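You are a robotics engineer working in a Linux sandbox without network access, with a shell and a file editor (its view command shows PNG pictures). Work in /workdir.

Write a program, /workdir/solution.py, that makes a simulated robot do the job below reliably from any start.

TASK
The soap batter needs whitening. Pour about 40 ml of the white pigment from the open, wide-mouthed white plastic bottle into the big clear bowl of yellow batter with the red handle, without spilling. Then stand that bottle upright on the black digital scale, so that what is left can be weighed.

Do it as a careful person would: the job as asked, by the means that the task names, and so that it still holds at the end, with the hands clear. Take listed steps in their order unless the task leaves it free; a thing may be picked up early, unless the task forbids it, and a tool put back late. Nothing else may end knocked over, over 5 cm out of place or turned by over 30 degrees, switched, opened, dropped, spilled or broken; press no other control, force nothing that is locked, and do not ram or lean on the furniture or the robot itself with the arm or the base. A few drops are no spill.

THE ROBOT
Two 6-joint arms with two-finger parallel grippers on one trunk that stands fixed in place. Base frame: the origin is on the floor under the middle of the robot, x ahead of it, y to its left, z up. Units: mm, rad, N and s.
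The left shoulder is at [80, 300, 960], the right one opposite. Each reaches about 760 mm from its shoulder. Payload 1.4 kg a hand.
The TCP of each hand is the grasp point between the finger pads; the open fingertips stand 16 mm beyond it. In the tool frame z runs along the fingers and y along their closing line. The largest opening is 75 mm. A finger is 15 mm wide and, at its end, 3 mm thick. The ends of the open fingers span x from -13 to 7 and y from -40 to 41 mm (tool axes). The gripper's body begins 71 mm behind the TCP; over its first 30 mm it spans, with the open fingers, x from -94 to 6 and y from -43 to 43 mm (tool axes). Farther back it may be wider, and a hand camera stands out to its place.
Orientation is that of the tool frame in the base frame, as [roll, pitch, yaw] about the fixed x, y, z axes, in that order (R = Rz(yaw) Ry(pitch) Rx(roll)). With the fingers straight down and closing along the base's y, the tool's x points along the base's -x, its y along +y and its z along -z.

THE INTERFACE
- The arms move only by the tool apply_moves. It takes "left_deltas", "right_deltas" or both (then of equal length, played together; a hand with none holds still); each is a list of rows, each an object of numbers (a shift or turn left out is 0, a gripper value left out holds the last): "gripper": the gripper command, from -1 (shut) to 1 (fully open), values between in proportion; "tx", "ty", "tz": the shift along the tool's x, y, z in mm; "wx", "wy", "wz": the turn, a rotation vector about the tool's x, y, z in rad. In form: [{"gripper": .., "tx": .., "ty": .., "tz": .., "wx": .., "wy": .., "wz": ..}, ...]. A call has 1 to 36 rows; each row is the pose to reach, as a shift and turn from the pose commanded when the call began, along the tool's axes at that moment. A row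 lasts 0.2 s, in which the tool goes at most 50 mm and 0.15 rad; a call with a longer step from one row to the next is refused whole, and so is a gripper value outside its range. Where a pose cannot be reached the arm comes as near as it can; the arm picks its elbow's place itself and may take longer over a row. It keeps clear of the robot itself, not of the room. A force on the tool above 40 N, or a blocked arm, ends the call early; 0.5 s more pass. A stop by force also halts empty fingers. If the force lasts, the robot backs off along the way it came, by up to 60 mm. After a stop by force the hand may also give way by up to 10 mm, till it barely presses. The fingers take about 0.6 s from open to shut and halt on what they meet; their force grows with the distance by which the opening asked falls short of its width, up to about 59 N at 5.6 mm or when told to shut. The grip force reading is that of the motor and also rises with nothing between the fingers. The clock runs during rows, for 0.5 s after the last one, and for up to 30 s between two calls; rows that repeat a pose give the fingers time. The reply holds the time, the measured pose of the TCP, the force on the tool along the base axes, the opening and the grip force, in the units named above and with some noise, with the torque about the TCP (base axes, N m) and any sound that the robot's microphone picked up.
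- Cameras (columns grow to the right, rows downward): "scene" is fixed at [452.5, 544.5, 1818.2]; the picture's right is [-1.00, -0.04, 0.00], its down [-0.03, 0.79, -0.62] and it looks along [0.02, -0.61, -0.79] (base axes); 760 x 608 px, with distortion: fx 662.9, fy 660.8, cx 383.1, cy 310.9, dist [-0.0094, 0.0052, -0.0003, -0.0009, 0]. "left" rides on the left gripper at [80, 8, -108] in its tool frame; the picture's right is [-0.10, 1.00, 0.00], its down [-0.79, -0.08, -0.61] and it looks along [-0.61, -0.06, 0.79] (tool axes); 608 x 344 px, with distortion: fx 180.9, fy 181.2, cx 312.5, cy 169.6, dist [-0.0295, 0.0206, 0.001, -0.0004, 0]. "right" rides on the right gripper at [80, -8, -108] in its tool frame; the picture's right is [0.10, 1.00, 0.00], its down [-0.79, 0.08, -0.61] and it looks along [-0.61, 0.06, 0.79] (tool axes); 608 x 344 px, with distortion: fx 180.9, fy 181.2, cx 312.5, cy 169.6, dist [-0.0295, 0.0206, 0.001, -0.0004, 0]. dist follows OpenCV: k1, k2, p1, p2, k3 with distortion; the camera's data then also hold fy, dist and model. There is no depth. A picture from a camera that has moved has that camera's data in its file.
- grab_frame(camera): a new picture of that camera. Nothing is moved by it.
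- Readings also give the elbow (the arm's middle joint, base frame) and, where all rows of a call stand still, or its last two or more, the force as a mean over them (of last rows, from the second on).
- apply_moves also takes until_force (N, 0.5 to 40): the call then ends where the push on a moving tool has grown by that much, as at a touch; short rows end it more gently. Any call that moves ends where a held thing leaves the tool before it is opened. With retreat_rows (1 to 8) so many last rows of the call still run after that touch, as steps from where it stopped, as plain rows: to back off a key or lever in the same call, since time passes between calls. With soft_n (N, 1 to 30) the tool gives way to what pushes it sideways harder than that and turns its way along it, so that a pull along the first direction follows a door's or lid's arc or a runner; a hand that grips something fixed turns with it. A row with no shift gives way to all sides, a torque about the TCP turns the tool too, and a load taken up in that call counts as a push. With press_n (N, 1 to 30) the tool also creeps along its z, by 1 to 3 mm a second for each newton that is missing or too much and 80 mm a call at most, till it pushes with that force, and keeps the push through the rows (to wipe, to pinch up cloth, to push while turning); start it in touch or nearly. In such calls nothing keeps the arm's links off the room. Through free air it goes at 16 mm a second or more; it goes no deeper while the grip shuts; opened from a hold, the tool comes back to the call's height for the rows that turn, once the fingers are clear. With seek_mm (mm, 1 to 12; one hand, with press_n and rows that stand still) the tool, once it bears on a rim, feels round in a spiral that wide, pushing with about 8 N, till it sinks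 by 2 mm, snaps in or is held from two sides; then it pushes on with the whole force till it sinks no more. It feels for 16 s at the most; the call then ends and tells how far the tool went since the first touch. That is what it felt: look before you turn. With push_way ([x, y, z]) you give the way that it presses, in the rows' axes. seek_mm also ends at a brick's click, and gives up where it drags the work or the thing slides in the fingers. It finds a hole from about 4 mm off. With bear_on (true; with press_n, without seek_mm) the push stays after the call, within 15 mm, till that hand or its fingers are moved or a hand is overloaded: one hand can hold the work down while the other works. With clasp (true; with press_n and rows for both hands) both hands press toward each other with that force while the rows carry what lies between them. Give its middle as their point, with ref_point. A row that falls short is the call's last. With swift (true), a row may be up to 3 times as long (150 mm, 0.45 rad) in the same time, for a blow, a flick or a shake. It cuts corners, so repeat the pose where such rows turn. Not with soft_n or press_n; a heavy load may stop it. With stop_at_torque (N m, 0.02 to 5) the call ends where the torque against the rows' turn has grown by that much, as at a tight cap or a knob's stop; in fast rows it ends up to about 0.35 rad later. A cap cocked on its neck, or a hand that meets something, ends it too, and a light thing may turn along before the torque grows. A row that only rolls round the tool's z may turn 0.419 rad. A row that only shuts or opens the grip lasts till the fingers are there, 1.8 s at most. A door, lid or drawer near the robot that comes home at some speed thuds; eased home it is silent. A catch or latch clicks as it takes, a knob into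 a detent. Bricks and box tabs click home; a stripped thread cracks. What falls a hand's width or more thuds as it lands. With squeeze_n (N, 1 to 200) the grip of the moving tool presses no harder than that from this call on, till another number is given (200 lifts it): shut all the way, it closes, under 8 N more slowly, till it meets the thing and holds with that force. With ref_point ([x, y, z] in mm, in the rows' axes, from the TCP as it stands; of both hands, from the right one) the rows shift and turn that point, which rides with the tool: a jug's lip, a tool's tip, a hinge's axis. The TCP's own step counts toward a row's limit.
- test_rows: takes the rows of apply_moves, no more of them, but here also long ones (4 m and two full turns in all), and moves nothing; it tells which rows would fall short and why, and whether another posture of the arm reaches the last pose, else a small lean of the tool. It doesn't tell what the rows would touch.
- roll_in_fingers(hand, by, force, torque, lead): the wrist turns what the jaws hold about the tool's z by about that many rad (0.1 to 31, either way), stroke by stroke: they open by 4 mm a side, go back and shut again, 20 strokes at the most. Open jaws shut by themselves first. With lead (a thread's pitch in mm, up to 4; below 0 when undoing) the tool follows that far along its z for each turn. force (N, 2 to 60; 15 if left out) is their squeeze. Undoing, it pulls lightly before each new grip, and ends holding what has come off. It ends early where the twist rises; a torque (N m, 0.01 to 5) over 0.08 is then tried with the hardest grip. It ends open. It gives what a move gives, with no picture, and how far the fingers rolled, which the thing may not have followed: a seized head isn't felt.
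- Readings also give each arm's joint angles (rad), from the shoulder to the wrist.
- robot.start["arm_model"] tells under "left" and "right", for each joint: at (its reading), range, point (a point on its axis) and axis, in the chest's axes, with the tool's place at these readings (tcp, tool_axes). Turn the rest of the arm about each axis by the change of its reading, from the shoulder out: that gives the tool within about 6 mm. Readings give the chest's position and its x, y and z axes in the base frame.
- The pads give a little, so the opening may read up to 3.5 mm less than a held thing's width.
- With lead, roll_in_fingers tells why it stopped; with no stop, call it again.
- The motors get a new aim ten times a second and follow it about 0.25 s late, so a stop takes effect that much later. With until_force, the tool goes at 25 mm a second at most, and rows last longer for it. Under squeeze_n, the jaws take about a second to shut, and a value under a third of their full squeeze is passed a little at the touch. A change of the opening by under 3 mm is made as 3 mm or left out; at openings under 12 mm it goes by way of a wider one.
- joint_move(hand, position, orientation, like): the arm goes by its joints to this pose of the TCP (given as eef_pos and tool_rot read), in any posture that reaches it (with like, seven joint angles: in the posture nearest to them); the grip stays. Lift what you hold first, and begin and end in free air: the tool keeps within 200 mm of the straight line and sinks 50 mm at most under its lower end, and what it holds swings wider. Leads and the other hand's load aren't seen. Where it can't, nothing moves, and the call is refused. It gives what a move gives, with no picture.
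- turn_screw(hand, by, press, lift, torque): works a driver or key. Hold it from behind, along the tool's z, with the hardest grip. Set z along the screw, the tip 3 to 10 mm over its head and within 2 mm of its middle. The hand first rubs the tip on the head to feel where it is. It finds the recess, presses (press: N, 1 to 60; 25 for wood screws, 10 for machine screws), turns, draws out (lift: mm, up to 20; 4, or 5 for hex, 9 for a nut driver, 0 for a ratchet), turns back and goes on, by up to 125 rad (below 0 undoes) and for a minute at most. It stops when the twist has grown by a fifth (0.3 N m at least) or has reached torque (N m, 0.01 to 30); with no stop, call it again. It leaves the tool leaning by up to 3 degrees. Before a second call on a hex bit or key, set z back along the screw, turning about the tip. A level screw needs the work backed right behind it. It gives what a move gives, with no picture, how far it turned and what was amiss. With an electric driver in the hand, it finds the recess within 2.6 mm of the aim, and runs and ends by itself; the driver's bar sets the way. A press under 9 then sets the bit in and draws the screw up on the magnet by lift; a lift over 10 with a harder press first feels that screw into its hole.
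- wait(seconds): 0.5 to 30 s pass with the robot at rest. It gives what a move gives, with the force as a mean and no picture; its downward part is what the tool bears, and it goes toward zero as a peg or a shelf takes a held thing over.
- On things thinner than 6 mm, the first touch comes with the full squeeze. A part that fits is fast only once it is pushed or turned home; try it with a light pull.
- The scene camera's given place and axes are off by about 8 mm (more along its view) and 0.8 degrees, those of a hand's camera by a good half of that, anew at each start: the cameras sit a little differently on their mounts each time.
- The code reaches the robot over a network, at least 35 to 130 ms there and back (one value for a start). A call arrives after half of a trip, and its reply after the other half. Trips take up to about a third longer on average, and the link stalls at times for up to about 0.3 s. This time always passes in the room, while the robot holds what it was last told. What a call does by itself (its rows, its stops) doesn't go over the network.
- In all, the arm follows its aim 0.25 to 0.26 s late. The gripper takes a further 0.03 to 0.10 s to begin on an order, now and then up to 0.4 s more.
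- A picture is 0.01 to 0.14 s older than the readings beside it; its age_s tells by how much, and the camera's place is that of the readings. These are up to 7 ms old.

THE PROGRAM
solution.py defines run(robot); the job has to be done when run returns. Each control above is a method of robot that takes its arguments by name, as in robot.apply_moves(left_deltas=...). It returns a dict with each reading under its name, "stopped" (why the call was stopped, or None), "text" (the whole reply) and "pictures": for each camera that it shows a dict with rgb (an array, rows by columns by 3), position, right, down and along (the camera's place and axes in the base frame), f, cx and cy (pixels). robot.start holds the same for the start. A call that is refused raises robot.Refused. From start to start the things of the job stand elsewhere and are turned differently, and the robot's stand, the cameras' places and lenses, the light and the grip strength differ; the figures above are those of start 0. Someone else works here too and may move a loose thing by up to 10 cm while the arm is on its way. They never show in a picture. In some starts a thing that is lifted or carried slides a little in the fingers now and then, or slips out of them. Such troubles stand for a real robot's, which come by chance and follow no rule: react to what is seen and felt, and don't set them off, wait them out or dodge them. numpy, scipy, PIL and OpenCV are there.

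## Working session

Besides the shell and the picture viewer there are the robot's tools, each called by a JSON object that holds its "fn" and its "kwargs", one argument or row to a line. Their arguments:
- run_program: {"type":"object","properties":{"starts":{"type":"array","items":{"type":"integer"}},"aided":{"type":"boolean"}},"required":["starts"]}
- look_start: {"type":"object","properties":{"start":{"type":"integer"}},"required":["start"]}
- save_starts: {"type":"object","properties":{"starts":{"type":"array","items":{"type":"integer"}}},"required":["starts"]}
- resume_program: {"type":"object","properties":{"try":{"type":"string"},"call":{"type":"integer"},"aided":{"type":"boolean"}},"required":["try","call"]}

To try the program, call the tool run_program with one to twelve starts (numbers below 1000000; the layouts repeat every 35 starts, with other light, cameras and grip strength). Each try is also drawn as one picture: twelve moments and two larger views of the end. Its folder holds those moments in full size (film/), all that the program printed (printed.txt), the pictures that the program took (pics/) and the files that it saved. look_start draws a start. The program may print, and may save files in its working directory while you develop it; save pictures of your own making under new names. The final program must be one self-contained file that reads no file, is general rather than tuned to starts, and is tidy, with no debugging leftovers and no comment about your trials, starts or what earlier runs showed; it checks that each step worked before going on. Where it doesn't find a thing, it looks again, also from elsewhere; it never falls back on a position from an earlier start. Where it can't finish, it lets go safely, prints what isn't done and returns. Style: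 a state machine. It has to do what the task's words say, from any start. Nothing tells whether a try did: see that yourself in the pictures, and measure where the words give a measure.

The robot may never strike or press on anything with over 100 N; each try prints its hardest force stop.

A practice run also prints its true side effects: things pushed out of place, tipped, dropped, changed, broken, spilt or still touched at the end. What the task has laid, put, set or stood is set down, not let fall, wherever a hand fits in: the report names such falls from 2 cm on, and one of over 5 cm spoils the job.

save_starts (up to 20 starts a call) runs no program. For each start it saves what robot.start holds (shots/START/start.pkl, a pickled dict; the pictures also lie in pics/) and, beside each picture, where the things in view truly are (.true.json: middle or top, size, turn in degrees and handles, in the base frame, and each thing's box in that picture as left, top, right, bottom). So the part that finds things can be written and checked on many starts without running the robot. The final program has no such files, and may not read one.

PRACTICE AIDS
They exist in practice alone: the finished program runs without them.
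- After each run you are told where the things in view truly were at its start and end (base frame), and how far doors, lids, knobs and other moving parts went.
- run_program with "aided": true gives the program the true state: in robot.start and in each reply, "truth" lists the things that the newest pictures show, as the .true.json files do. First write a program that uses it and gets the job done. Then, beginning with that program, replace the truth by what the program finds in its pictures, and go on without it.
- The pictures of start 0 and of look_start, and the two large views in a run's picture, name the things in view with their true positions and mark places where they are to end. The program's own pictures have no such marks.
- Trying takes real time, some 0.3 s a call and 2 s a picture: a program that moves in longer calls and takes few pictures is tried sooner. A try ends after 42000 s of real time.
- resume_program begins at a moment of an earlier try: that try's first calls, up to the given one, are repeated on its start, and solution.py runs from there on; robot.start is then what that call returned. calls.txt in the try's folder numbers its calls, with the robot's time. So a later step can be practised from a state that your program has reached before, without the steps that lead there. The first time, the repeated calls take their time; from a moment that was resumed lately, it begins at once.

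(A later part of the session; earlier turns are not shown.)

```bash
cd /workdir; cat src/e_level.py src/f_plan.py
```

```text
# --------------------------------------------------------------------------- pigment

DRAIN_TIME = 6.5
RUN_ON = 0.6
EARLY_FLOW = 1 * DEG
WALL = 1.0
SLICES = np.arange(2.25, BOTTLE_HEIGHT, 0.5)
BORE = np.interp(SLICES, [0, 5, 115, 119, 124, 128, 131.5, 135],
                 [31, BODY_RADIUS, BODY_RADIUS, 32.5, 34.2, 33.3, 30.8, NECK_RADIUS]) - WALL
SHORE = np.r_[np.linspace(-58, 58, 28), np.linspace(108, 252, 28)] * DEG


def volume_below(tilt, level):
    """What the bottle holds at this tilt, filled up to level above the middle of its foot."""
    chord = np.clip((level - np.cos(tilt) * SLICES) / (np.sin(tilt) * BORE + 1e-6), -1, 1)
    return (BORE ** 2 * (np.arccos(-chord) + chord * np.sqrt(1 - chord ** 2))).sum() * 0.5 / 1000


def capacity(tilt):
    """The most that the bottle holds at this tilt."""
    return volume_below(tilt, np.cos(tilt) * BOTTLE_HEIGHT - np.sin(tilt) * BORE[-1])


def brim_tilt(volume):
    """The tilt at which this much reaches the lip."""
    return brentq(lambda tilt: capacity(tilt) - np.clip(volume, 20, 450), 0.05, np.pi / 2 + 0.3)


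def gauge(view, bottle):
    """The volume in the bottle, from where the pigment's level surface meets the wall.

    Also gives the bottle's true tilt and how well the picture bears the surface out (0 to 1).
    """
    eye = carry(inverse(bottle), view.eye[None])[0]
    out, around = heading(bearing(eye) + SHORE), heading(bearing(eye) + SHORE + np.pi / 2)
    near, bore = np.abs(SHORE) < np.pi / 2, BODY_RADIUS - WALL

    def normal(p):
        return unit(np.concatenate([p[..., 1:], np.ones_like(p[..., :1])], -1)) @ bottle[:3, :3]

    def shore(p):
        up = normal(p)
        heights = p[..., :1] - bore * (up @ out.T) / up[..., 2:]
        tangents = around - ((up @ around.T) / up[..., 2:])[..., None] * UP
        return carry(bottle, bore * out + heights[..., None] * UP), unit(tangents) @ bottle[:3, :3].T, heights

    def seen(p):
        heights = shore(p)[2]
        from_above = ((eye - p[..., :1] * UP) * normal(p)).sum(-1, keepdims=True) > 0
        return (heights > 6) & (heights < 114) & (near | from_above)

    def agreement(p, blur):
        visible = seen(p)
        edges = edge_agreement(view, view.orientation(blur), *shore(p)[:2]) * visible
        return edges.sum(-1) / np.sqrt(np.maximum(visible.sum(-1), near.sum()) * near.sum())

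    leans = np.arange(-0.1, 0.101, 0.02)
    cloud = np.array(list(itertools.product(np.arange(25, 115, 1.0), leans, leans)))
    steps = np.array(list(itertools.product((-1, 0, 1), repeat=3))) * [0.5, 0.008, 0.008]
    for blur in (1.5, 1.0, 0.6):
        best = cloud[np.argsort(6 * (cloud[:, 1:] ** 2).sum(1) - agreement(cloud, blur))[:20]]
        cloud = (best[:, None] + blur * steps).reshape(-1, 3)
    visible = seen(best[0])
    found = snap_to_edges(view, lambda p: [part[visible] for part in shore(p)[:2]], best[0],
                          np.array([20, 0.04, 0.04]), (2, 1.5), prior=best[0] * [1, 0, 0])
    tilt = np.arccos(normal(found)[2])
    return volume_below(tilt, found[0] * np.cos(tilt)), tilt, float(agreement(found, 0.5))


def agreeing(readings):
    """Those readings (volume, tilt error) whose volumes lie together."""
    groups = [[other for other in readings if abs(other[0] - volume) < 7] for volume, _ in readings]
    return max(groups, key=len, default=[])


class Dose:
    """What has been poured, and a model of the flow that each gauging corrects."""

    def __init__(self):
        self.first_level = self.level = None
        self.bias, self.proven = 0.0, False
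        self.trace = []
        self.portions = 0

    @property
    def poured(self):
        return 0.0 if self.level is None else self.first_level - self.level

    @property
    def done(self):
        return self.poured > DOSE - 2.5

    def next_portion(self):
        """Well short of what is missing, till the flow is known and little is left to pour."""
        missing = DOSE - self.poured
        return missing if missing < 7 else max(missing * (0.75 if self.proven else 0.5), 5)

    def tilt_for(self, excess):
        """The tilt, as read, at which the bottle holds this much less than was last gauged."""
        return brim_tilt(self.level - excess) - self.bias

    def drained(self, bias, longer=0.0):
        """What runs out over the trace of (time, tilt), with its last tilt kept for some seconds more."""
        times, tilts = np.transpose(self.trace)
        left = self.level
        for tilt in np.interp(np.arange(times[0], times[-1] + longer + RUN_ON, 0.1), times, tilts):
            left -= 0.1 * max(left - capacity(tilt + bias), 0) / DRAIN_TIME
        return self.level - left

    def note(self, level, tilt_error):
        """Take in a gauging, and set the bias so that the model explains the last portion."""
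        self.proven = bool(self.trace)
        if self.proven:
            biases = self.bias + np.linspace(-4, 4, 33) * DEG
            self.bias = np.interp(max(self.level - level, 0.5), [self.drained(bias) for bias in biases], biases)
        else:
            self.bias = tilt_error + EARLY_FLOW
        self.first_level = self.first_level or level
        self.level, self.trace = level, []


# --------------------------------------------------------------------------- planning

GRIPS = ((20 * DEG, 86.0), (25 * DEG, 86.0), (30 * DEG, 88.0), (15 * DEG, 90.0), (15 * DEG, 99.0), (20 * DEG, 96.0))
GRIP_DEPTH = 1.0
HIGHEST_GRIP = 110.0
STANDOFF = 110.0
POUR_TILTS = np.array([30, 65, 86]) * DEG
REGRASP_COST = 4.0


def bottle_in_tool(pitch, height):
    """The bottle's pose in the tool frame; its origin is its foot, its x the way the hand points."""
    return inverse(pose([GRIP_DEPTH, 0, height], level_hand(0.0, pitch)))


def beside(sighting, points):
    """The points' x and y in a thing's own axes."""
    return np.moveaxis((points - sighting.place)[..., :2] @ turn(sighting.yaw * UP)[:2, :2], -1, 0)


def outside(*gaps):
    """The distance to a box or a drum from the gaps along its axes; below zero inside."""
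    return np.linalg.norm(np.maximum(gaps, 0), axis=0) + np.minimum(np.max(gaps, axis=0), 0)


@dataclass
class Layout:
    """Where the things stand; for a bottle in the hand, where it last stood."""
    bowl: Sighting = None
    scale: Sighting = None
    bottle: Sighting = None

    def to_bowl(self, points):
        x, y = beside(self.bowl, points)
        side = np.abs(np.arctan2(y, x)) / DEG
        height = points[..., 2] - TABLE
        wall = np.interp(height, [0, 35, 75, 130], [60, 100, 110, BOWL_RADIUS])
        spout_or_handle = np.interp(side, [10, 20, 122, 148], [16, 0, 0, 36]) * ramp(height, 80, 112)
        return outside(np.hypot(x, y) - wall - spout_or_handle, points[..., 2] - BOWL_TOP)

    def to_scale(self, points):
        x, y = beside(self.scale, points)
        return outside(abs(x) - SCALE_HALF[0], abs(y) - SCALE_HALF[1], points[..., 2] - SCALE_TOP - 3)

    def room(self, arm, q, held=None):
        """The least gap between the arm (with what it holds) and the things, in each posture."""
        middles, radii = hand_balls(arm, q, held)
        below = np.minimum(self.to_scale(middles), middles[..., 2] - TABLE) - 4
        if held is not None:
            below[..., len(HAND_BALLS):len(HAND_BALLS) + len(BOTTLE_BALLS)] = np.inf
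        return (np.minimum(self.to_bowl(middles), below) - radii).min(-1)

    def pan(self):
        return self.scale.place + PAN_AHEAD * heading(self.scale.yaw)

    def stands(self, near=None):
        """The places where the bottle might stand, on the table or on the scale."""
        places = np.c_[PLAN[WORK_AREA], np.full(WORK_AREA.sum(), TABLE)]
        to_scale = self.to_scale(places)
        free = (np.abs(to_scale) > 15) & (self.to_bowl(places + 100 * UP) > 15)
        places[to_scale < 0, 2] = SCALE_TOP
        return places[free & (near.distance(places) < FARTHEST_MOVE) if near else free]

    def spare_spots(self):
        """Where the bottle last stood, and spots on the table between it, the bowl and the scale."""
        corners = np.array(list(itertools.product((-1, 1), (-1, 1), [0]))) * [*SCALE_HALF, 0]
        known = np.vstack([carry(pose(self.scale.place, turn(self.scale.yaw * UP)), corners),
                           self.bowl.place + ring(70, 0, 8), self.bottle.place + ring(BODY_RADIUS, 0, 8)])
        hull = cv2.convexHull(known[:, :2].astype(np.float32))
        spots = np.array([[*spot, TABLE] for spot in PLAN[::5, ::5].reshape(-1, 2)
                          if cv2.pointPolygonTest(hull, spot.tolist(), True) > 0])
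        free = (self.to_scale(spots) > BODY_RADIUS + 22) & (self.to_bowl(spots + 120 * UP) > BODY_RADIUS + 25)
        return np.vstack([self.bottle.place, spots[free]])


def backed_off(tool, distance):
    return tool @ pose(-np.asarray(distance, float)[..., None] * UP)


def lifted(tool, height):
    return pose(np.asarray(height, float)[..., None] * UP) @ tool


def stand_costs(arm, layout, places, held):
    """For each place, the best yaw at which to take or set down the bottle there, and its cost."""
    swing = np.arange(-70, 71, 5) * DEG
    yaws = bearing(places - arm.base)[:, None] + swing
    tools = (pose(places[:, None], turn(yaws[..., None] * UP)) @ inverse(held))[:, :, None]
    q, miss = arm.solve(backed_off(tools, [-6, 30, 60, STANDOFF]))
    empty = np.concatenate([q, arm.solve(lifted(backed_off(tools, STANDOFF), [40, 80]))[0]], -2)
    loaded = arm.solve(lifted(tools, [10, 45, 80, 120, 160]))[0]
    room = np.minimum(layout.room(arm, empty).min(-1), layout.room(arm, loaded, held).min(-1))
    costs = 6 * ramp(-room, -32, 0) ** 2 + arm.strain(q).max(-1) + 0.4 * swing ** 2
    costs[(miss.max(-1) > 0.1) | (room < 0)] = np.inf
    return yaws[np.arange(len(places)), costs.argmin(1)], costs.min(1)


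@dataclass
class Stand:
    """Where to set the bottle down, and the way the hand points there."""
    place: np.ndarray
    yaw: float
    cost: float


def cheapest(places, yaws, costs):
    return Stand(places[costs.argmin()], yaws[costs.argmin()], costs.min())


def plan_on_scale(arm, layout, held):
    """As near the middle of the pan as the arm reaches with ease."""
    shifts = np.array([0.0, 8, 16, 24, 32, 42])
    places = layout.pan() + shifts[:, None] * unit((arm.base - layout.pan()) * [1, 1, 0])
    yaws, costs = stand_costs(arm, layout, places, held)
    return cheapest(places, yaws, costs + (shifts / 16) ** 2)


@dataclass
class Pour:
    """Where the lip stays, the way the bottle leans, and which side of it goes down."""
    lip: np.ndarray
    way: float
    side: float
    cost: float = 0.0

    def spout(self):
        return NECK_RADIUS * heading(self.side) + BOTTLE_HEIGHT * UP

    def bottle(self, tilt, held):
        """The bottle's pose at this tilt, as low as it may be with all parts clear of the rim."""
        way, side, tilt = np.broadcast_arrays(self.way, self.side, tilt)
        axes = turn(tilt[..., None] * heading(way + np.pi / 2)) @ turn((way - side)[..., None] * UP)
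        frame = pose(self.lip - (axes @ self.spout()[..., None])[..., 0], axes)
        balls = np.vstack([BOTTLE_BALLS, np.c_[carry(inverse(held), HAND_BALLS[:, :3]), HAND_BALLS[:, 3]]])
        frame[..., 2, 3] += BOWL_TOP + 22 - (carry(frame, balls[:, :3])[..., 2] - balls[:, 3]).min(-1)
        return frame

    def dry_gap(self, held):
        """How far the stream passes from the fingers."""
        bottles = self.bottle(POUR_TILTS[1:], held)
        stream = carry(bottles, self.spout()[..., None, :]) - np.arange(0, 80, 8)[:, None] * UP
        fingers = carry(bottles @ inverse(held), FINGER_BALLS[:, :3])
        gaps = np.linalg.norm(stream[..., None, :] - fingers[..., None, :, :], axis=-1) - FINGER_BALLS[:, 3]
        return gaps.min((-3, -2, -1))


def plan_pour(arm, layout, held):
    """The pour that is in easy reach, lands mid-bowl and keeps the stream off the fingers."""
    offsets = np.vstack([np.zeros((1, 3)), ring(25, 0, 8), ring(48, 0, 12)])
    sides = np.array([-65, -58, -50, -42, 42, 50, 58, 65]) * DEG
    swings = np.arange(-45, 46, 15) * DEG
    index, side, swing = (a.ravel() for a in np.meshgrid(np.arange(len(offsets)), sides, swings))
    way = bearing(layout.bowl.place - arm.base) + swing + side
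    lips = layout.bowl.place + offsets[index] - 12 * heading(way)
    pours = Pour(lips[:, None], way[:, None], side[:, None])
    q, miss = arm.solve(pours.bottle(POUR_TILTS, held) @ inverse(held))
    gap = pours.dry_gap(held)
    costs = (arm.strain(q).max(-1) + (np.linalg.norm(offsets[index], axis=1) / 48) ** 2 + 0.4 * swing ** 2
             + 2 * ramp(-gap, -30, -12) ** 2 + 0.3 * (abs(side) - 55 * DEG) ** 2)
    costs[(miss.max(-1) > 0.1) | (gap < 12) | (inverse(held)[2, 3] > HIGHEST_GRIP)] = np.inf
    best = costs.argmin()
    return Pour(lips[best], way[best], side[best], costs[best])


def plan_next(arm, layout, held, dosed):
    return (plan_on_scale if dosed else plan_pour)(arm, layout, held)


def plan_aside(giver, takers, layout, held, dosed):
    """Where to set the bottle down so that one of the takers, if any, can grasp it anew and go on."""
    places = layout.spare_spots()
    yaws, costs = stand_costs(giver, layout, places, held)
    onward = [stand_costs(taker, layout, places, grip)[1] + plan_next(taker, layout, grip, dosed).cost
              for taker in takers for grip in (bottle_in_tool(*GRIPS[0]), bottle_in_tool(*GRIPS[3]))]
    return cheapest(places, yaws, costs + REGRASP_COST + np.min(onward or [0], 0))


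def plan_pick(arms, layout, dosed):
    """The hand, grip and yaw with which the rest of the job goes best, or None."""
    options = []
    for (name, arm), (pitch, height) in itertools.product(arms.items(), GRIPS):
        held = bottle_in_tool(pitch, height)
        yaws, costs = stand_costs(arm, layout, layout.bottle.place[None], held)
        if np.isfinite(costs[0]):
            rest = min(plan_on_scale(arm, layout, held).cost, REGRASP_COST + 1)
            if not dosed:
                rest += min(plan_pour(arm, layout, held).cost, REGRASP_COST + 3)
            oddness = 12 * (pitch - GRIPS[0][0]) ** 2 + (height - GRIPS[0][1]) / 40
            options.append((costs[0] + rest + oddness, name, held, yaws[0]))
    return min(options, key=lambda option: option[0])[1:] if options else None
```

```bash
cd /workdir; cat src/g_hand.py
```

```text
# --------------------------------------------------------------------------- moving

STIFFNESS = np.array([80, 80, 80, 10, 10, 10.0])
BOTTLE_WEIGHT = 3.1
SQUASH = 0.955
MOST_ROWS = 36
CRUISE_LOADED = BOWL_TOP + 35
CRUISE_EMPTY = SCALE_TOP + BOTTLE_HEIGHT + 35


class Rig:
    """The robot and its latest readings."""

    def __init__(self, robot):
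        self.robot = robot
        self.readings = dict(robot.start)

    def call(self, control, **arguments):
        reply = getattr(self.robot, control)(**arguments)
        self.readings.update(reply)
        return reply

    def picture(self, camera):
        return self.call("grab_frame", camera=camera)["pictures"][camera]


class Hand:
    """One arm. It is steered by joint angles, with the sag under its load allowed for.

    Its readings are corrected by an offset and a skew, so that they agree with the scene camera.
    """

    def __init__(self, rig, name):
        self.rig, self.name = rig, name
        self.arm = Kinematics(rig.readings["arm_model"][name], np.array(rig.readings["chest position"]))
        self.outward = np.sign(self.arm.base[1])
        self.offset, self.skew = np.zeros(3), np.eye(3)
        self.goal = self.aim = self.joints()
        self.trim = np.zeros(6)
        self.mount, self.mount_contrast = None, -np.inf
        self.held = None
        self.load = 0.0

    @property
    def opening(self):
        return self.rig.readings[self.name + "_opening"]

    def reading(self):
        axes = Rotation.from_euler("xyz", self.rig.readings[self.name + "_tool_rot"]).as_matrix()
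        return pose(self.offset + self.rig.readings[self.name + "_eef_pos"], axes)

    def joints(self):
        return self.arm.solve(self.reading(), margin=0)[0]

    def straightened(self, frame):
        """A pose as the motors read it, turned to how the hand truly lies."""
        return pose(frame[..., :3, 3], self.skew @ frame[..., :3, :3])

    def tool(self):
        return self.straightened(self.reading())

    def wanted(self):
        return self.straightened(self.arm.forward(self.goal))

    def bottle(self):
        return self.tool() @ self.held

    def tilt(self):
        return np.arccos(min(self.bottle()[2, 2], 1))

    def has_lost_it(self):
        return self.held is not None and self.opening < 2 * NECK_RADIUS - 8

    def calibrate(self, seen, place):
        """Correct the readings by a bottle that stands upright at place and was seen in this pose."""
        skew, middle = turn_onto(seen[:3, 2], UP), BOTTLE_HEIGHT / 2 * UP
        tcp = self.reading()[:3, 3]
        shift = place + middle - tcp - skew @ (carry(seen, middle[None])[0] - tcp)
        self.skew, self.offset, self.arm.base = skew @ self.skew, self.offset + shift, self.arm.base + shift

    def view(self, fingers_free=False):
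        """A new picture from the hand's camera, with the hand masked out.

        While nothing is near the open fingers, they show how the camera sits on its mount.
        """
        picture = self.rig.picture(self.name)
        if fingers_free:
            mount, contrast = camera_mount(picture, pose(-self.offset) @ self.reading(), self.name)
            if contrast > 0.9 * self.mount_contrast:
                self.mount, self.mount_contrast = mount, contrast
        view = View(picture, self.tool() @ self.mount)
        hide_hand(view, self.tool(), self.name, self.held is None)
        return view

    def close_up(self, spread):
        """A new picture of the bottle in the hand, and the bottle's pose in it or None.

        The picture is stretched back to the width that the grip takes from the bottle.
        """
        view = self.view()
        view.frame = self.tool() @ np.diag([1, 1 / SQUASH, 1, 1]) @ self.mount
        seen, score = fit_bottle(view, self.bottle(), spread)
        return view, seen if score > 0.24 else None

    def follow_slide(self, seen, least_shift=0.0, least_turn=0.0):
        """Take the bottle to lie in the fingers as seen, if that differs enough; tells whether it did."""
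        change = inverse(self.bottle()) @ seen
        slid = abs(change[2, 3]) >= least_shift or np.linalg.norm(change[:2, 2]) >= least_turn
        if slid:
            self.held = self.held @ change
        return slid

    def feel(self):
        """Find the bottle in the fingers, however far it has slid."""
        seen = self.close_up([8, 1.5, 22, 0.015, 0.1])[1]
        if seen is not None:
            self.follow_slide(seen)

    def hide(self, view):
        """Mask the arm out of the scene camera's picture."""
        corners = np.array(list(itertools.product((-1, 1), repeat=3)))
        joints = self.arm.joints(self.joints())
        for link in zip(joints, joints[1:]):
            view.hide((np.array(link)[:, None] + 33 * corners).reshape(-1, 3))
        middles, radii = hand_balls(self.arm, self.joints(), self.held)
        cubes = middles[:, None] + 0.8 * radii[:, None, None] * corners
        for part in np.split(cubes[:-3], [len(HAND_BALLS) - len(CAMERA_BALLS), len(HAND_BALLS)]):
            view.hide(part.reshape(-1, 3))

    def solve(self, target):
        return self.arm.solve(pose(target[..., :3, 3], self.skew.T @ target[..., :3, :3]))[0]

    def sag(self, q):
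        """How far the load turns each joint in each of these postures."""
        if self.held is None:
            return 0
        weight = carry(self.held, np.array([[0, 0, 45.0]]))
        nudged = carry(self.arm.forward(q[:, None] + 1e-4 * np.eye(6)), weight)[..., 0, 2]
        levers = (nudged - carry(self.arm.forward(q), weight)[..., 2]) / 1e-4
        return levers / 1000 * self.load / STIFFNESS

    def play(self, goals, **gripper):
        """Run one call's rows, and check that the hand got there with what it holds."""
        aims = goals + self.sag(goals) + self.trim
        steps = inverse(self.arm.forward(self.aim)) @ self.arm.forward(aims)
        values = np.c_[steps[:, :3, 3], turn_vector(steps[:, :3, :3])].tolist()
        rows = [dict(zip(("tx", "ty", "tz", "wx", "wy", "wz"), row), **gripper) for row in values]
        reply = self.rig.call("apply_moves", **{self.name + "_deltas": rows})
        self.goal, self.aim = goals[-1], aims[-1]
        if reply["stopped"] or np.linalg.norm((self.tool() - self.wanted())[:3, 3]) > 50:
            self.goal = self.aim = self.joints()
            self.trim = np.zeros(6)
            raise Trouble(f"the {self.name} hand was stopped: {reply['stopped'] or 'something held it back'}")
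        if self.has_lost_it():
            raise Trouble("the bottle has slipped out of the fingers")

    def follow(self, path, speed=150.0, spin=0.5):
        """Ease along a path of joint angles at no more than speed (mm/s) and spin (rad/s)."""
        path = np.vstack([self.goal, path])
        frames = self.arm.forward(path)
        steps = inverse(frames[:-1]) @ frames[1:]
        times = np.max([np.linalg.norm(steps[:, :3, 3], axis=1) / speed,
                        np.linalg.norm(turn_vector(steps[:, :3, :3]), axis=1) / spin,
                        np.abs(np.diff(path, axis=0)).max(1) / (2 * spin)], 0)
        clock = np.r_[0, np.cumsum(times + 1e-9)]
        calls = int(clock[-1] / 0.2 // (MOST_ROWS - 6)) + 1
        share = clock[-1] / calls
        count = int(share / 0.2) + 1
        ease = np.hanning(min(count, 5) + 2)[1:-1]
        for call in range(calls):
            moments = share * (call + np.arange(1, count + 1) / count)
            rows = np.stack([np.interp(moments, clock, column) for column in path.T], 1)
            moves = np.diff(np.vstack([self.goal, rows]), axis=0)
            eased = np.stack([np.convolve(column, ease / ease.sum()) for column in moves.T], 1)
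            self.play(self.goal + np.cumsum(eased, 0))

    def line(self, start, end, count=12):
        shares = np.linspace(0, 1, count + 1)[1:, None]
        turns = turn(shares * turn_vector(end[:3, :3] @ start[:3, :3].T))
        return self.solve(pose(start[:3, 3] + shares * (end - start)[:3, 3], turns @ start[:3, :3]))

    def slide(self, target, speed=100.0, spin=0.3):
        self.follow(self.line(self.wanted(), target), speed, spin)

    def raised(self, q):
        """The poses of these postures, lifted until the hand and its load are above everything near."""
        middles, radii = hand_balls(self.arm, q, self.held)
        floor = CRUISE_EMPTY if self.held is None else CRUISE_LOADED
        return lifted(self.straightened(self.arm.forward(q)), np.maximum(floor - (middles[..., 2] - radii).min(-1), 0))

    def travel(self, target):
        """Up, across and down to the target."""
        up, above = self.line(self.wanted(), self.raised(self.goal)), self.raised(self.solve(target))
        across = self.solve(self.raised(np.linspace(up[-1], self.solve(above), 16)[1:]))
        self.follow(np.vstack([up, across, self.line(above, target)]), 170 if self.held is None else 120)

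    def hover(self, yaw, reach, height, pitch):
        """Go to a pose high over the table, this far out from the shoulder."""
        self.travel(pose(self.arm.base * [1, 1, 0] + reach * heading(yaw) + height * UP, level_hand(yaw, pitch)))

    def park(self):
        """Stand back, out of the other arm's way and the scene camera's sight; a bottle stays upright."""
        yaw = self.outward * 25 * DEG
        if self.held is None:
            self.hover(yaw, 250, CRUISE_EMPTY + 20, 85 * DEG)
        else:
            place = self.arm.base * [1, 1, 0] + 450 * heading(yaw) + CRUISE_LOADED * UP
            self.travel(pose(place, turn(yaw * UP)) @ inverse(self.held))

    def settle(self, tolerance):
        """Make up for what the soft joints leave the hand short of its goal."""
        for _ in range(2):
            gap = inverse(self.reading()) @ self.arm.forward(self.goal)
            if max(np.linalg.norm(gap[:3, 3]), 200 * np.linalg.norm(turn_vector(gap[:3, :3]))) < tolerance:
                return
            self.trim = np.clip(self.trim + 0.8 * (self.goal - self.joints()), -0.06, 0.06)
            self.play(np.tile(self.goal, (2, 1)))

    def bear(self, load, goal):
        """Take up this load, or hand it over, without a jerk."""
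        rows = np.tile(goal, (5, 1))
        self.load, self.trim = load, np.zeros(6)
        self.play(rows + (self.aim - rows - self.sag(rows)) * np.linspace(0.8, 0, 5)[:, None])

    def shut(self):
        self.play(np.tile(self.goal, (5, 1)), gripper=-1)

    def let_go(self):
        self.held, self.load = None, 0.0
        self.play(np.tile(self.goal, (5, 1)), gripper=1)
```

```bash
cd /workdir; cat src/h_job.py src/z_dev.py; cat lg.sh; ls; ls runs
```

```text
# --------------------------------------------------------------------------- the job

GAUGE_TILTS = np.array([32, 39, 46, 53, 49, 43, 36, 29, 41, 51]) * DEG
MOST_TROUBLES = 10
MOST_ALARMS = 4
MOST_GRASPS = 7
MOST_PORTIONS = 10


class Job:
    """The state machine: each state does one step, checks it, and returns the next state.

    survey > aim > approach > grasp > lift > carry > tip > measure <> pour > straighten > carry
    > set_down > release > survey. Any trouble leads through recover back to survey.
    """

    def __init__(self, robot):
        self.rig = Rig(robot)
        self.hands = {name: Hand(self.rig, name) for name in HANDS}
        self.hand = self.hands[HANDS[0]]
        self.layout, self.dose = Layout(), Dose()
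        self.grip = self.grasp_pose = self.way_out = self.stand = self.pouring = None
        self.tilt = 0.0
        self.troubles = self.alarms = self.grasps = self.placings = 0
        self.on_scale = self.giving_up = False

    @property
    def holding(self):
        return self.hand.held is not None

    # ---- what the states share

    def scene(self):
        view = View(self.rig.picture("scene"))
        for hand in self.hands.values():
            hand.hide(view)
        return view

    def views(self):
        """Pictures to search: the scene as it is, then with the arms drawn back, then from the hands."""
        yield self.scene()
        for hand in self.hands.values():
            hand.park()
        yield self.scene()
        for hand in self.hands.values():
            if hand.held is None:
                for yaw in (-10 * DEG, -40 * DEG):
                    hand.hover(hand.outward * yaw, 330, TABLE + 300, 62 * DEG)
                    view = hand.view(fingers_free=True)
                    hand.park()
                    yield view

    def confirm(self):
        """Check that no one has moved anything since the survey."""
        view, layout = self.scene(), self.layout
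        again = Layout(find_bowl(view, layout.bowl), find_scale(view, layout.scale))
        if not self.holding:
            again.bottle = find_bottle(view, layout.stands(layout.bottle))
        for name, sighting in vars(again).items():
            moved = sighting and sighting.score > 0.4 and sighting.distance(getattr(layout, name).place) > 16
            if moved and self.alarms < MOST_ALARMS:
                self.alarms += 1
                raise Trouble(f"the {name} seems to have been moved")

    def sight_bottle(self, shift, lean, fingers_free=False):
        """Check in the hand's picture that the bottle stands about where it should, and steer by it."""
        place, middle = self.layout.bottle.place, BOTTLE_HEIGHT / 2 * UP
        spread = [shift, shift, min(shift, 15), lean, lean]
        seen, score = fit_bottle(self.hand.view(fingers_free), pose(place), spread)
        if score < 0.3 or np.linalg.norm(carry(seen, middle[None])[0] - place - middle) > 10 + 2 * shift:
            raise Trouble("the bottle does not stand where it should")
        self.hand.calibrate(seen, place)

    def tilt_to(self, tilt, spin):
        hand = self.hand
        bottles = self.pouring.bottle(np.linspace(self.tilt, tilt, 8)[1:], hand.held)
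        self.tilt = tilt
        hand.follow(hand.solve(bottles @ inverse(hand.held)), 100, spin)

    def give_up(self, reason):
        print(f"Giving up: {reason}.")
        self.giving_up = True
        return self.recover

    def after(self, trouble):
        """The state that follows a trouble."""
        print(f"Trouble: {trouble}.")
        self.troubles += 1
        if self.troubles == MOST_TROUBLES:
            return self.give_up("too much has gone wrong")
        return self.recover if self.troubles < MOST_TROUBLES + 4 else None

    def report(self):
        print(f"About {self.dose.poured:.0f} ml of pigment have been poured.")
        if not self.dose.done or self.dose.poured > 1.25 * DOSE:
            print(f"Not done: pouring {DOSE:.0f} ml.")
        print("The bottle stands on the scale." if self.on_scale else "Not done: standing the bottle on the scale.")

    # ---- the states

    def survey(self):
        """Find the things, and see whether the job is done."""
        found = Layout(bottle=self.layout.bottle if self.holding else None)
        for view in self.views():
            found.bowl = better(found.bowl, find_bowl(view))
            found.scale = better(found.scale, find_scale(view))
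            if not self.holding:
                found.bottle = better(found.bottle, find_bottle(view, found.stands(self.layout.bottle)))
            name, faintest = min(vars(found).items(), key=lambda item: item[1].score)
            if faintest.score >= 1:
                break
        if faintest.score < PLAUSIBLE:
            return self.give_up(f"the {name} was not found")
        self.layout = found
        if self.holding:
            return self.carry
        off_middle = found.bottle.distance(found.pan())
        self.on_scale = self.dose.done and off_middle < (40 if self.placings < 2 else 55)
        return None if self.on_scale else self.aim

    def aim(self):
        """Choose a hand, and let it see the bottle from above."""
        pick = plan_pick({name: hand.arm for name, hand in self.hands.items()}, self.layout, self.dose.done)
        if pick is None or self.grasps == MOST_GRASPS:
            return self.give_up("no hand gets a hold of the bottle")
        name, self.grip, yaw = pick
        self.hand, place = self.hands[name], self.layout.bottle.place
        self.grasp_pose = pose(place, turn(yaw * UP)) @ inverse(self.grip)
        self.hand.travel(pose(place + 225 * UP - 130 * heading(yaw), level_hand(yaw, 52 * DEG)))
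        self.confirm()
        self.sight_bottle(30, 0.05, fingers_free=True)
        return self.approach

    def approach(self):
        """Come down behind the bottle and close in, until the fingers line up with it."""
        hand, standoff = self.hand, backed_off(self.grasp_pose, STANDOFF)
        hand.travel(standoff)
        self.confirm()
        self.sight_bottle(13, 0.05, fingers_free=True)
        self.way_out = standoff
        hand.slide(backed_off(self.grasp_pose, 65))
        self.sight_bottle(6, 0.03)
        for attempt in range(6):
            hand.slide(backed_off(self.grasp_pose, 34))
            hand.settle(2.0)
            self.sight_bottle(5, 0.03)
            low, aside, _ = np.abs((inverse(self.grasp_pose) @ hand.tool())[:3, 3])
            if aside < 1.5 + 0.25 * attempt and low < 4 + attempt:
                return self.grasp
        raise Trouble("the fingers do not line up with the bottle")

    def grasp(self):
        hand = self.hand
        self.grasps += 1
        hand.slide(self.grasp_pose, 40)
        hand.settle(3.0)
        hand.shut()
        if not 2 * BODY_RADIUS - 10 < hand.opening < 2 * BODY_RADIUS:
            raise Trouble("the fingers have not shut on the bottle's body")
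        hand.held, self.way_out = self.grip, None
        return self.lift

    def lift(self):
        hand = self.hand
        hand.bear(BOTTLE_WEIGHT, hand.goal)
        hand.slide(hand.raised(hand.goal), 70)
        return self.carry

    def carry(self):
        """With the bottle aloft: on to the bowl or the scale, or aside for a new grip or the other hand."""
        hand, dosed = self.hand, self.dose.done
        hand.feel()
        self.confirm()
        plan = plan_next(hand.arm, self.layout, hand.held, dosed)
        if plan.cost > REGRASP_COST:
            arms = [other.arm for other in self.hands.values()]
            self.stand = plan_aside(hand.arm, arms, self.layout, hand.held, dosed)
            if self.stand.cost < plan.cost and (self.grasps < MOST_GRASPS - 2 or np.isinf(plan.cost)):
                return self.set_down
        if np.isinf(plan.cost):
            return self.give_up(f"no hand can take the bottle to the {'scale' if dosed else 'bowl'}")
        if dosed:
            self.stand = plan
            return self.set_down
        self.hand.travel(plan.bottle(GAUGE_TILTS.min() / 2, hand.held) @ inverse(hand.held))
        self.pouring, self.tilt, self.dose.trace = plan, GAUGE_TILTS.min() / 2, []
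        return self.measure

    def measure(self):
        """Gauge the pigment at several tilts over the bowl, all well short of the brim."""
        hand, readings = self.hand, []
        for tilt in GAUGE_TILTS:
            level = self.dose.level or np.median([volume for volume, _ in readings] or [350])
            self.tilt_to(min(tilt, brim_tilt(level) - 10 * DEG), 0.35)
            self.rig.call("wait", seconds=0.7)
            view, seen = hand.close_up([4, 1, 12, 0.01, 0.04])
            if seen is None:
                continue
            if hand.follow_slide(seen, least_shift=4, least_turn=5 * DEG):
                readings, self.dose.trace = [], []
            volume, true_tilt, clarity = gauge(view, seen)
            if clarity > 0.35:
                readings.append((volume, true_tilt - hand.tilt()))
            if len(agreeing(readings)) == 4:
                break
        if len(agreeing(readings)) < 3:
            raise Trouble("the pigment's level cannot be read")
        self.dose.note(*np.mean(agreeing(readings), 0))
        return self.straighten if self.dose.done else self.pour

    def pour(self):
        """Let one portion run in a thin, steady stream."""
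        hand, dose = self.hand, self.dose
        if dose.portions == MOST_PORTIONS:
            return self.give_up("no more pigment comes out")
        if self.pouring.dry_gap(hand.held) < 7:
            raise Trouble("the bottle has slid so far that the stream would wet a finger")
        self.confirm()
        portion = dose.next_portion()
        excess = np.clip(1.5 * portion, 15, 25)
        dose.portions += 1
        self.tilt_to(dose.tilt_for(0) - 4 * DEG, 0.25)
        for _ in range(14):
            dose.trace.append((self.rig.readings["time_s"], hand.tilt()))
            if dose.drained(dose.bias, longer=0.45) > portion:
                break
            short = dose.tilt_for(dose.drained(dose.bias) + excess) - hand.tilt()
            self.tilt_to(self.tilt + np.clip(short, 0, 2.5 * DEG), 0.12)
        return self.measure

    def straighten(self):
        """Bring the bottle upright with its lip still over the bowl."""
        self.tilt_to(0.0, 0.35)
        self.pouring = None
        return self.carry

    def set_down(self):
        """Lower the bottle step by step, until the hand sinks no farther."""
        hand, stand = self.hand, self.stand
        foot = pose(stand.place, turn(stand.yaw * UP))
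        hand.travel(hand.raised(hand.solve(foot @ inverse(hand.held))))
        if not self.giving_up:
            self.confirm()
        hand.feel()
        down, stalls = foot @ inverse(hand.held), 0
        hand.slide(lifted(down, 54), 80)
        for height in np.arange(48, -45, -6):
            before = hand.tool()[2, 3]
            hand.slide(lifted(down, height), 25)
            stalls = stalls + 1 if before - hand.tool()[2, 3] < 2.5 else 0
            if stalls >= (2 if hand.bottle()[2, 3] - stand.place[2] < 20 else 4):
                return self.release
        raise Trouble("nothing has taken the bottle's weight")

    def release(self):
        """Open, draw back, and see that the bottle stays upright."""
        hand = self.hand
        self.layout.bottle = Sighting(self.stand.place, 0.0, 1.0)
        self.placings += self.stand.place[2] > TABLE
        hand.bear(0.0, hand.joints())
        self.way_out = backed_off(hand.wanted(), STANDOFF)
        hand.let_go()
        hand.slide(self.way_out, 60)
        self.way_out = None
        if fit_bottle(hand.view(), pose(self.stand.place), [15, 15, 12, 0.05, 0.05])[1] < 0.3:
            raise Trouble("the bottle is not seen standing where it was set down")
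        hand.park()
        return None if self.giving_up else self.survey

    def recover(self):
        """Bring a held bottle upright, or draw the open hand clear; then stand back to look again."""
        hand = self.hand
        if hand.has_lost_it() or not self.holding:
            hand.let_go()
            if self.way_out is not None:
                hand.slide(self.way_out, 60)
        elif self.pouring:
            self.tilt_to(0.0, 0.35)
        self.pouring = self.way_out = None
        if self.giving_up and self.holding:
            self.stand = plan_aside(hand.arm, [], self.layout, hand.held, self.dose.done)
            return self.set_down
        hand.park()
        return None if self.giving_up else self.survey


def run(robot):
    job = Job(robot)
    state = job.survey
    while state:
        try:
            state = state()
        except (Trouble, robot.Refused) as trouble:
            state = job.after(trouble)
    job.report()


# ---- dev hooks
import pickle,sys
np.set_printoptions(precision=1,suppress=True,linewidth=200)
TRUTH={}; COUNT=[0]; LOG=[]; JOB=[]; TXT=open('log.txt','w') if __name__!='x' else None
def say(*a): print(*a,file=TXT,flush=True)
def note(rig):
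    for t in rig.readings.get('truth') or []: TRUTH[t['name']]=t
def caller():
    f=sys._getframe(); n=[]
    while f:
        if isinstance(f.f_locals.get('self'),Job) and f.f_code.co_name!='g' or f.f_code.co_name.startswith('x_'): n.append(f.f_code.co_name)
        f=f.f_back
    return '.'.join(n[::-1][-2:])
_init=Job.__init__
def init(self,robot): _init(self,robot); JOB.append(self); note(self.rig)
Job.__init__=init
_pic=Rig.picture; TAG=['']
def pic(rig,camera):
    P=_pic(rig,camera); note(rig); COUNT[0]+=1; h=JOB[0].hand
    d=dict(P=P,last={k:v for k,v in rig.readings.items() if k!='pictures'},truth=dict(TRUTH),camera=camera,layout={k:vars(v) for k,v in vars(JOB[0].layout).items() if v is not None})
    if h: d.update(skew=h.skew,held=h.held,mount=h.mount,offset=h.offset,tool=h.tool(),hand=h.name)
    if h and 'titanium dioxide bottle' in TRUTH and h.held is not None: t=TRUTH['titanium dioxide bottle']; say('   true mid in tool',COUNT[0],carry(inverse(h.tool()),np.array([t['centre']])+0.)[0],'model',carry(h.held,75*UP[None])[0],'tilt',t['tilt'])
    pickle.dump(d,open(f'{COUNT[0]:02d}_{camera[0]}_{TAG[0] or caller()}.pkl','wb')); TAG[0]=''; return P
Rig.picture=pic
_play=Hand.play
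def play(h,goals,**kw):
    a0=h.aim; q0=h.joints()
    try: _play(h,goals,**kw)
    finally:
        g=h.arm.forward(goals[-1]); r=h.reading(); R=h.rig.readings
        LOG.append(dict(name=h.name,a0=a0,q0=q0,goals=goals,aim=h.aim,q=h.joints(),load=h.load,sag=h.sag(goals[-1:]),trim=h.trim,who=caller(),force=R[h.name+'_wrist_force'],t=R['time_s']))
        pickle.dump(LOG,open('moves.pk','wb'))
        say(caller(),len(goals),f"t={R['time_s']:.1f}",r[:3,3],'dp',r[:3,3]-g[:3,3],'dR',turn_vector(r[:3,:3]@g[:3,:3].T)/DEG,'dq',np.round(1000*(h.aim-h.joints())).astype(int),'F',np.array(R[h.name+'_wrist_force']),'op',h.opening,R['stopped'] or '','OUT_OF_REACH' if 'reach' in R['text'] else '')
Hand.play=play
_fit=fit_bottle
def fit_bottle(view,guess,spread,*a,**k):
    F,s=_fit(view,guess,spread,*a,**k); D=inverse(guess@pose(75*UP))@F@pose(75*UP); Y=turn(bearing(carry(inverse(guess),view.eye[None]))[0]*UP+np.pi*UP)
    say('   fit',COUNT[0],caller(),'%.2f'%s,D[:3,3]@Y,turn_vector(D[:3,:3])@Y/DEG); pickle.dump(dict(F=F,s=s,frame=view.frame,guess=guess),open(f'fit{COUNT[0]:02d}.pk','wb')); return F,s
fit_bottle.__wrapped__=_fit
def x_display(job):
    h=job.hand; sc=job.layout.scale; p=sc.place-86*heading(sc.yaw); yaw=bearing(p-h.arm.base)
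    h.travel(pose(p+205*UP-10*heading(yaw),level_hand(yaw,75*DEG))); TAG[0]='display'; v=h.view()
    g=np.stack(np.meshgrid(np.arange(70,-70,-.5),np.arange(50,-50,-.5)),-1)[...,::-1]
    pts=p+np.concatenate([g,0*g[...,:1]],-1)@turn(sc.yaw*UP).T
    cv2.imwrite('display.png',np.clip(sample(v.rgb,v.project(pts)),0,255).astype(np.uint8)[:,:,::-1])
_gauge=gauge
def gauge(view,bottle):
    r=_gauge(view,bottle); say('   gauge',COUNT[0],'V %.1f tilt %.1f read %.1f q %.2f'%(r[0],r[1]/DEG,JOB[0].hand.tilt()/DEG,r[2])); return r
_note=Dose.note
def dnote(d,level,err):
    pred=d.drained(d.bias) if d.trace else 0; tr=np.array(d.trace); old=d.level or level
    _note(d,level,err); say('LEVEL %.1f poured %.1f (portion %.1f, predicted %.1f) bias %.1f gaugebias %.1f'%(level,d.poured,old-level,pred,d.bias/DEG,err/DEG),(tr[:,0]-tr[0,0],tr[:,1]/DEG) if len(tr) else '')
Dose.note=dnote
def _wrap(n):
    f=getattr(Job,n)
    def g(job,*a):
        say('STATE',n,'t=%.0f'%job.rig.readings['time_s'],*a); r=f(job,*a)
        if n=='survey': say('LAYOUT',*['%s %s %.0f s%.2f'%(k,v.place,v.yaw/DEG,v.score) for k,v in vars(job.layout).items() if v])
        if n=='aim' and job.grip is not None: say('PICK',job.hand.name,'pitch %.0f h %.0f'%(np.arcsin(-inverse(job.grip)[2,2])/DEG,inverse(job.grip)[2,3]),'offset',job.hand.offset,'skew',turn_vector(job.hand.skew)/DEG)
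        if n=='carry': g_=inverse(job.hand.held); say('PLAN pitch %.0f'%(np.arcsin(-g_[2,2])/DEG),'tcp',g_[:3,3],('side %.0f cost %.1f'%(job.pouring.side/DEG,job.pouring.cost)) if job.pouring else job.stand)
        return r
    g.__name__=n; setattr(Job,n,g)
for _n in 'survey aim approach grasp lift carry measure pour straighten set_down release recover after give_up'.split(): _wrap(_n)
_run=run
def run(robot):
    _run(robot)
    if JOB[0].on_scale:
        try: x_display(JOB[0])
        except Trouble as t: print(t)
#!/bin/bash
grep -E '^(LAYOUT|PICK|PLAN|LEVEL|STATE (after|give_up))|OUT_OF' $1/log.txt | cut -c1-${2:-230}
__pycache__
calfing.py
cam.py
crops.py
dev
disp.py
dump.py
dump2.py
fits.py
kin.py
lg.sh
lib.py
mk.sh
mont.py
pics
runs
scn.py
shots
solution.py
src
src_c3
start0
t1.py
t2.py
t7.py
t_bot.py
t_bundle.py
t_close.py
t_conf.py
t_creep.py
t_findb.py
t_fing.py
t_flow.py
t_gauge.py
t_held.py
t_held2.py
t_hull.py
t_kin.py
t_plan.py
t_plan2.py
t_prof.py
t_reach.py
t_rect.py
t_scene.py
t_sil.py
t_slide.py
z1.py
zoom.py
002_start0
003_start0
004_start0
005_start0
006_start0
007_start0
008_start0
010_start1
010_start10
010_start15
010_start2
010_start3
010_start4
010_start6
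010_start9
012_start1
013_start2
013_start3
013_start4
013_start5
014_start1
014_start4
015_start1
015_start4
016_start10
016_start5
016_start6
016_start7
016_start8
016_start9
017_start45
018_start35
018_start36
018_start37
018_start38
018_start39
018_start41
018_start42
018_start44
```

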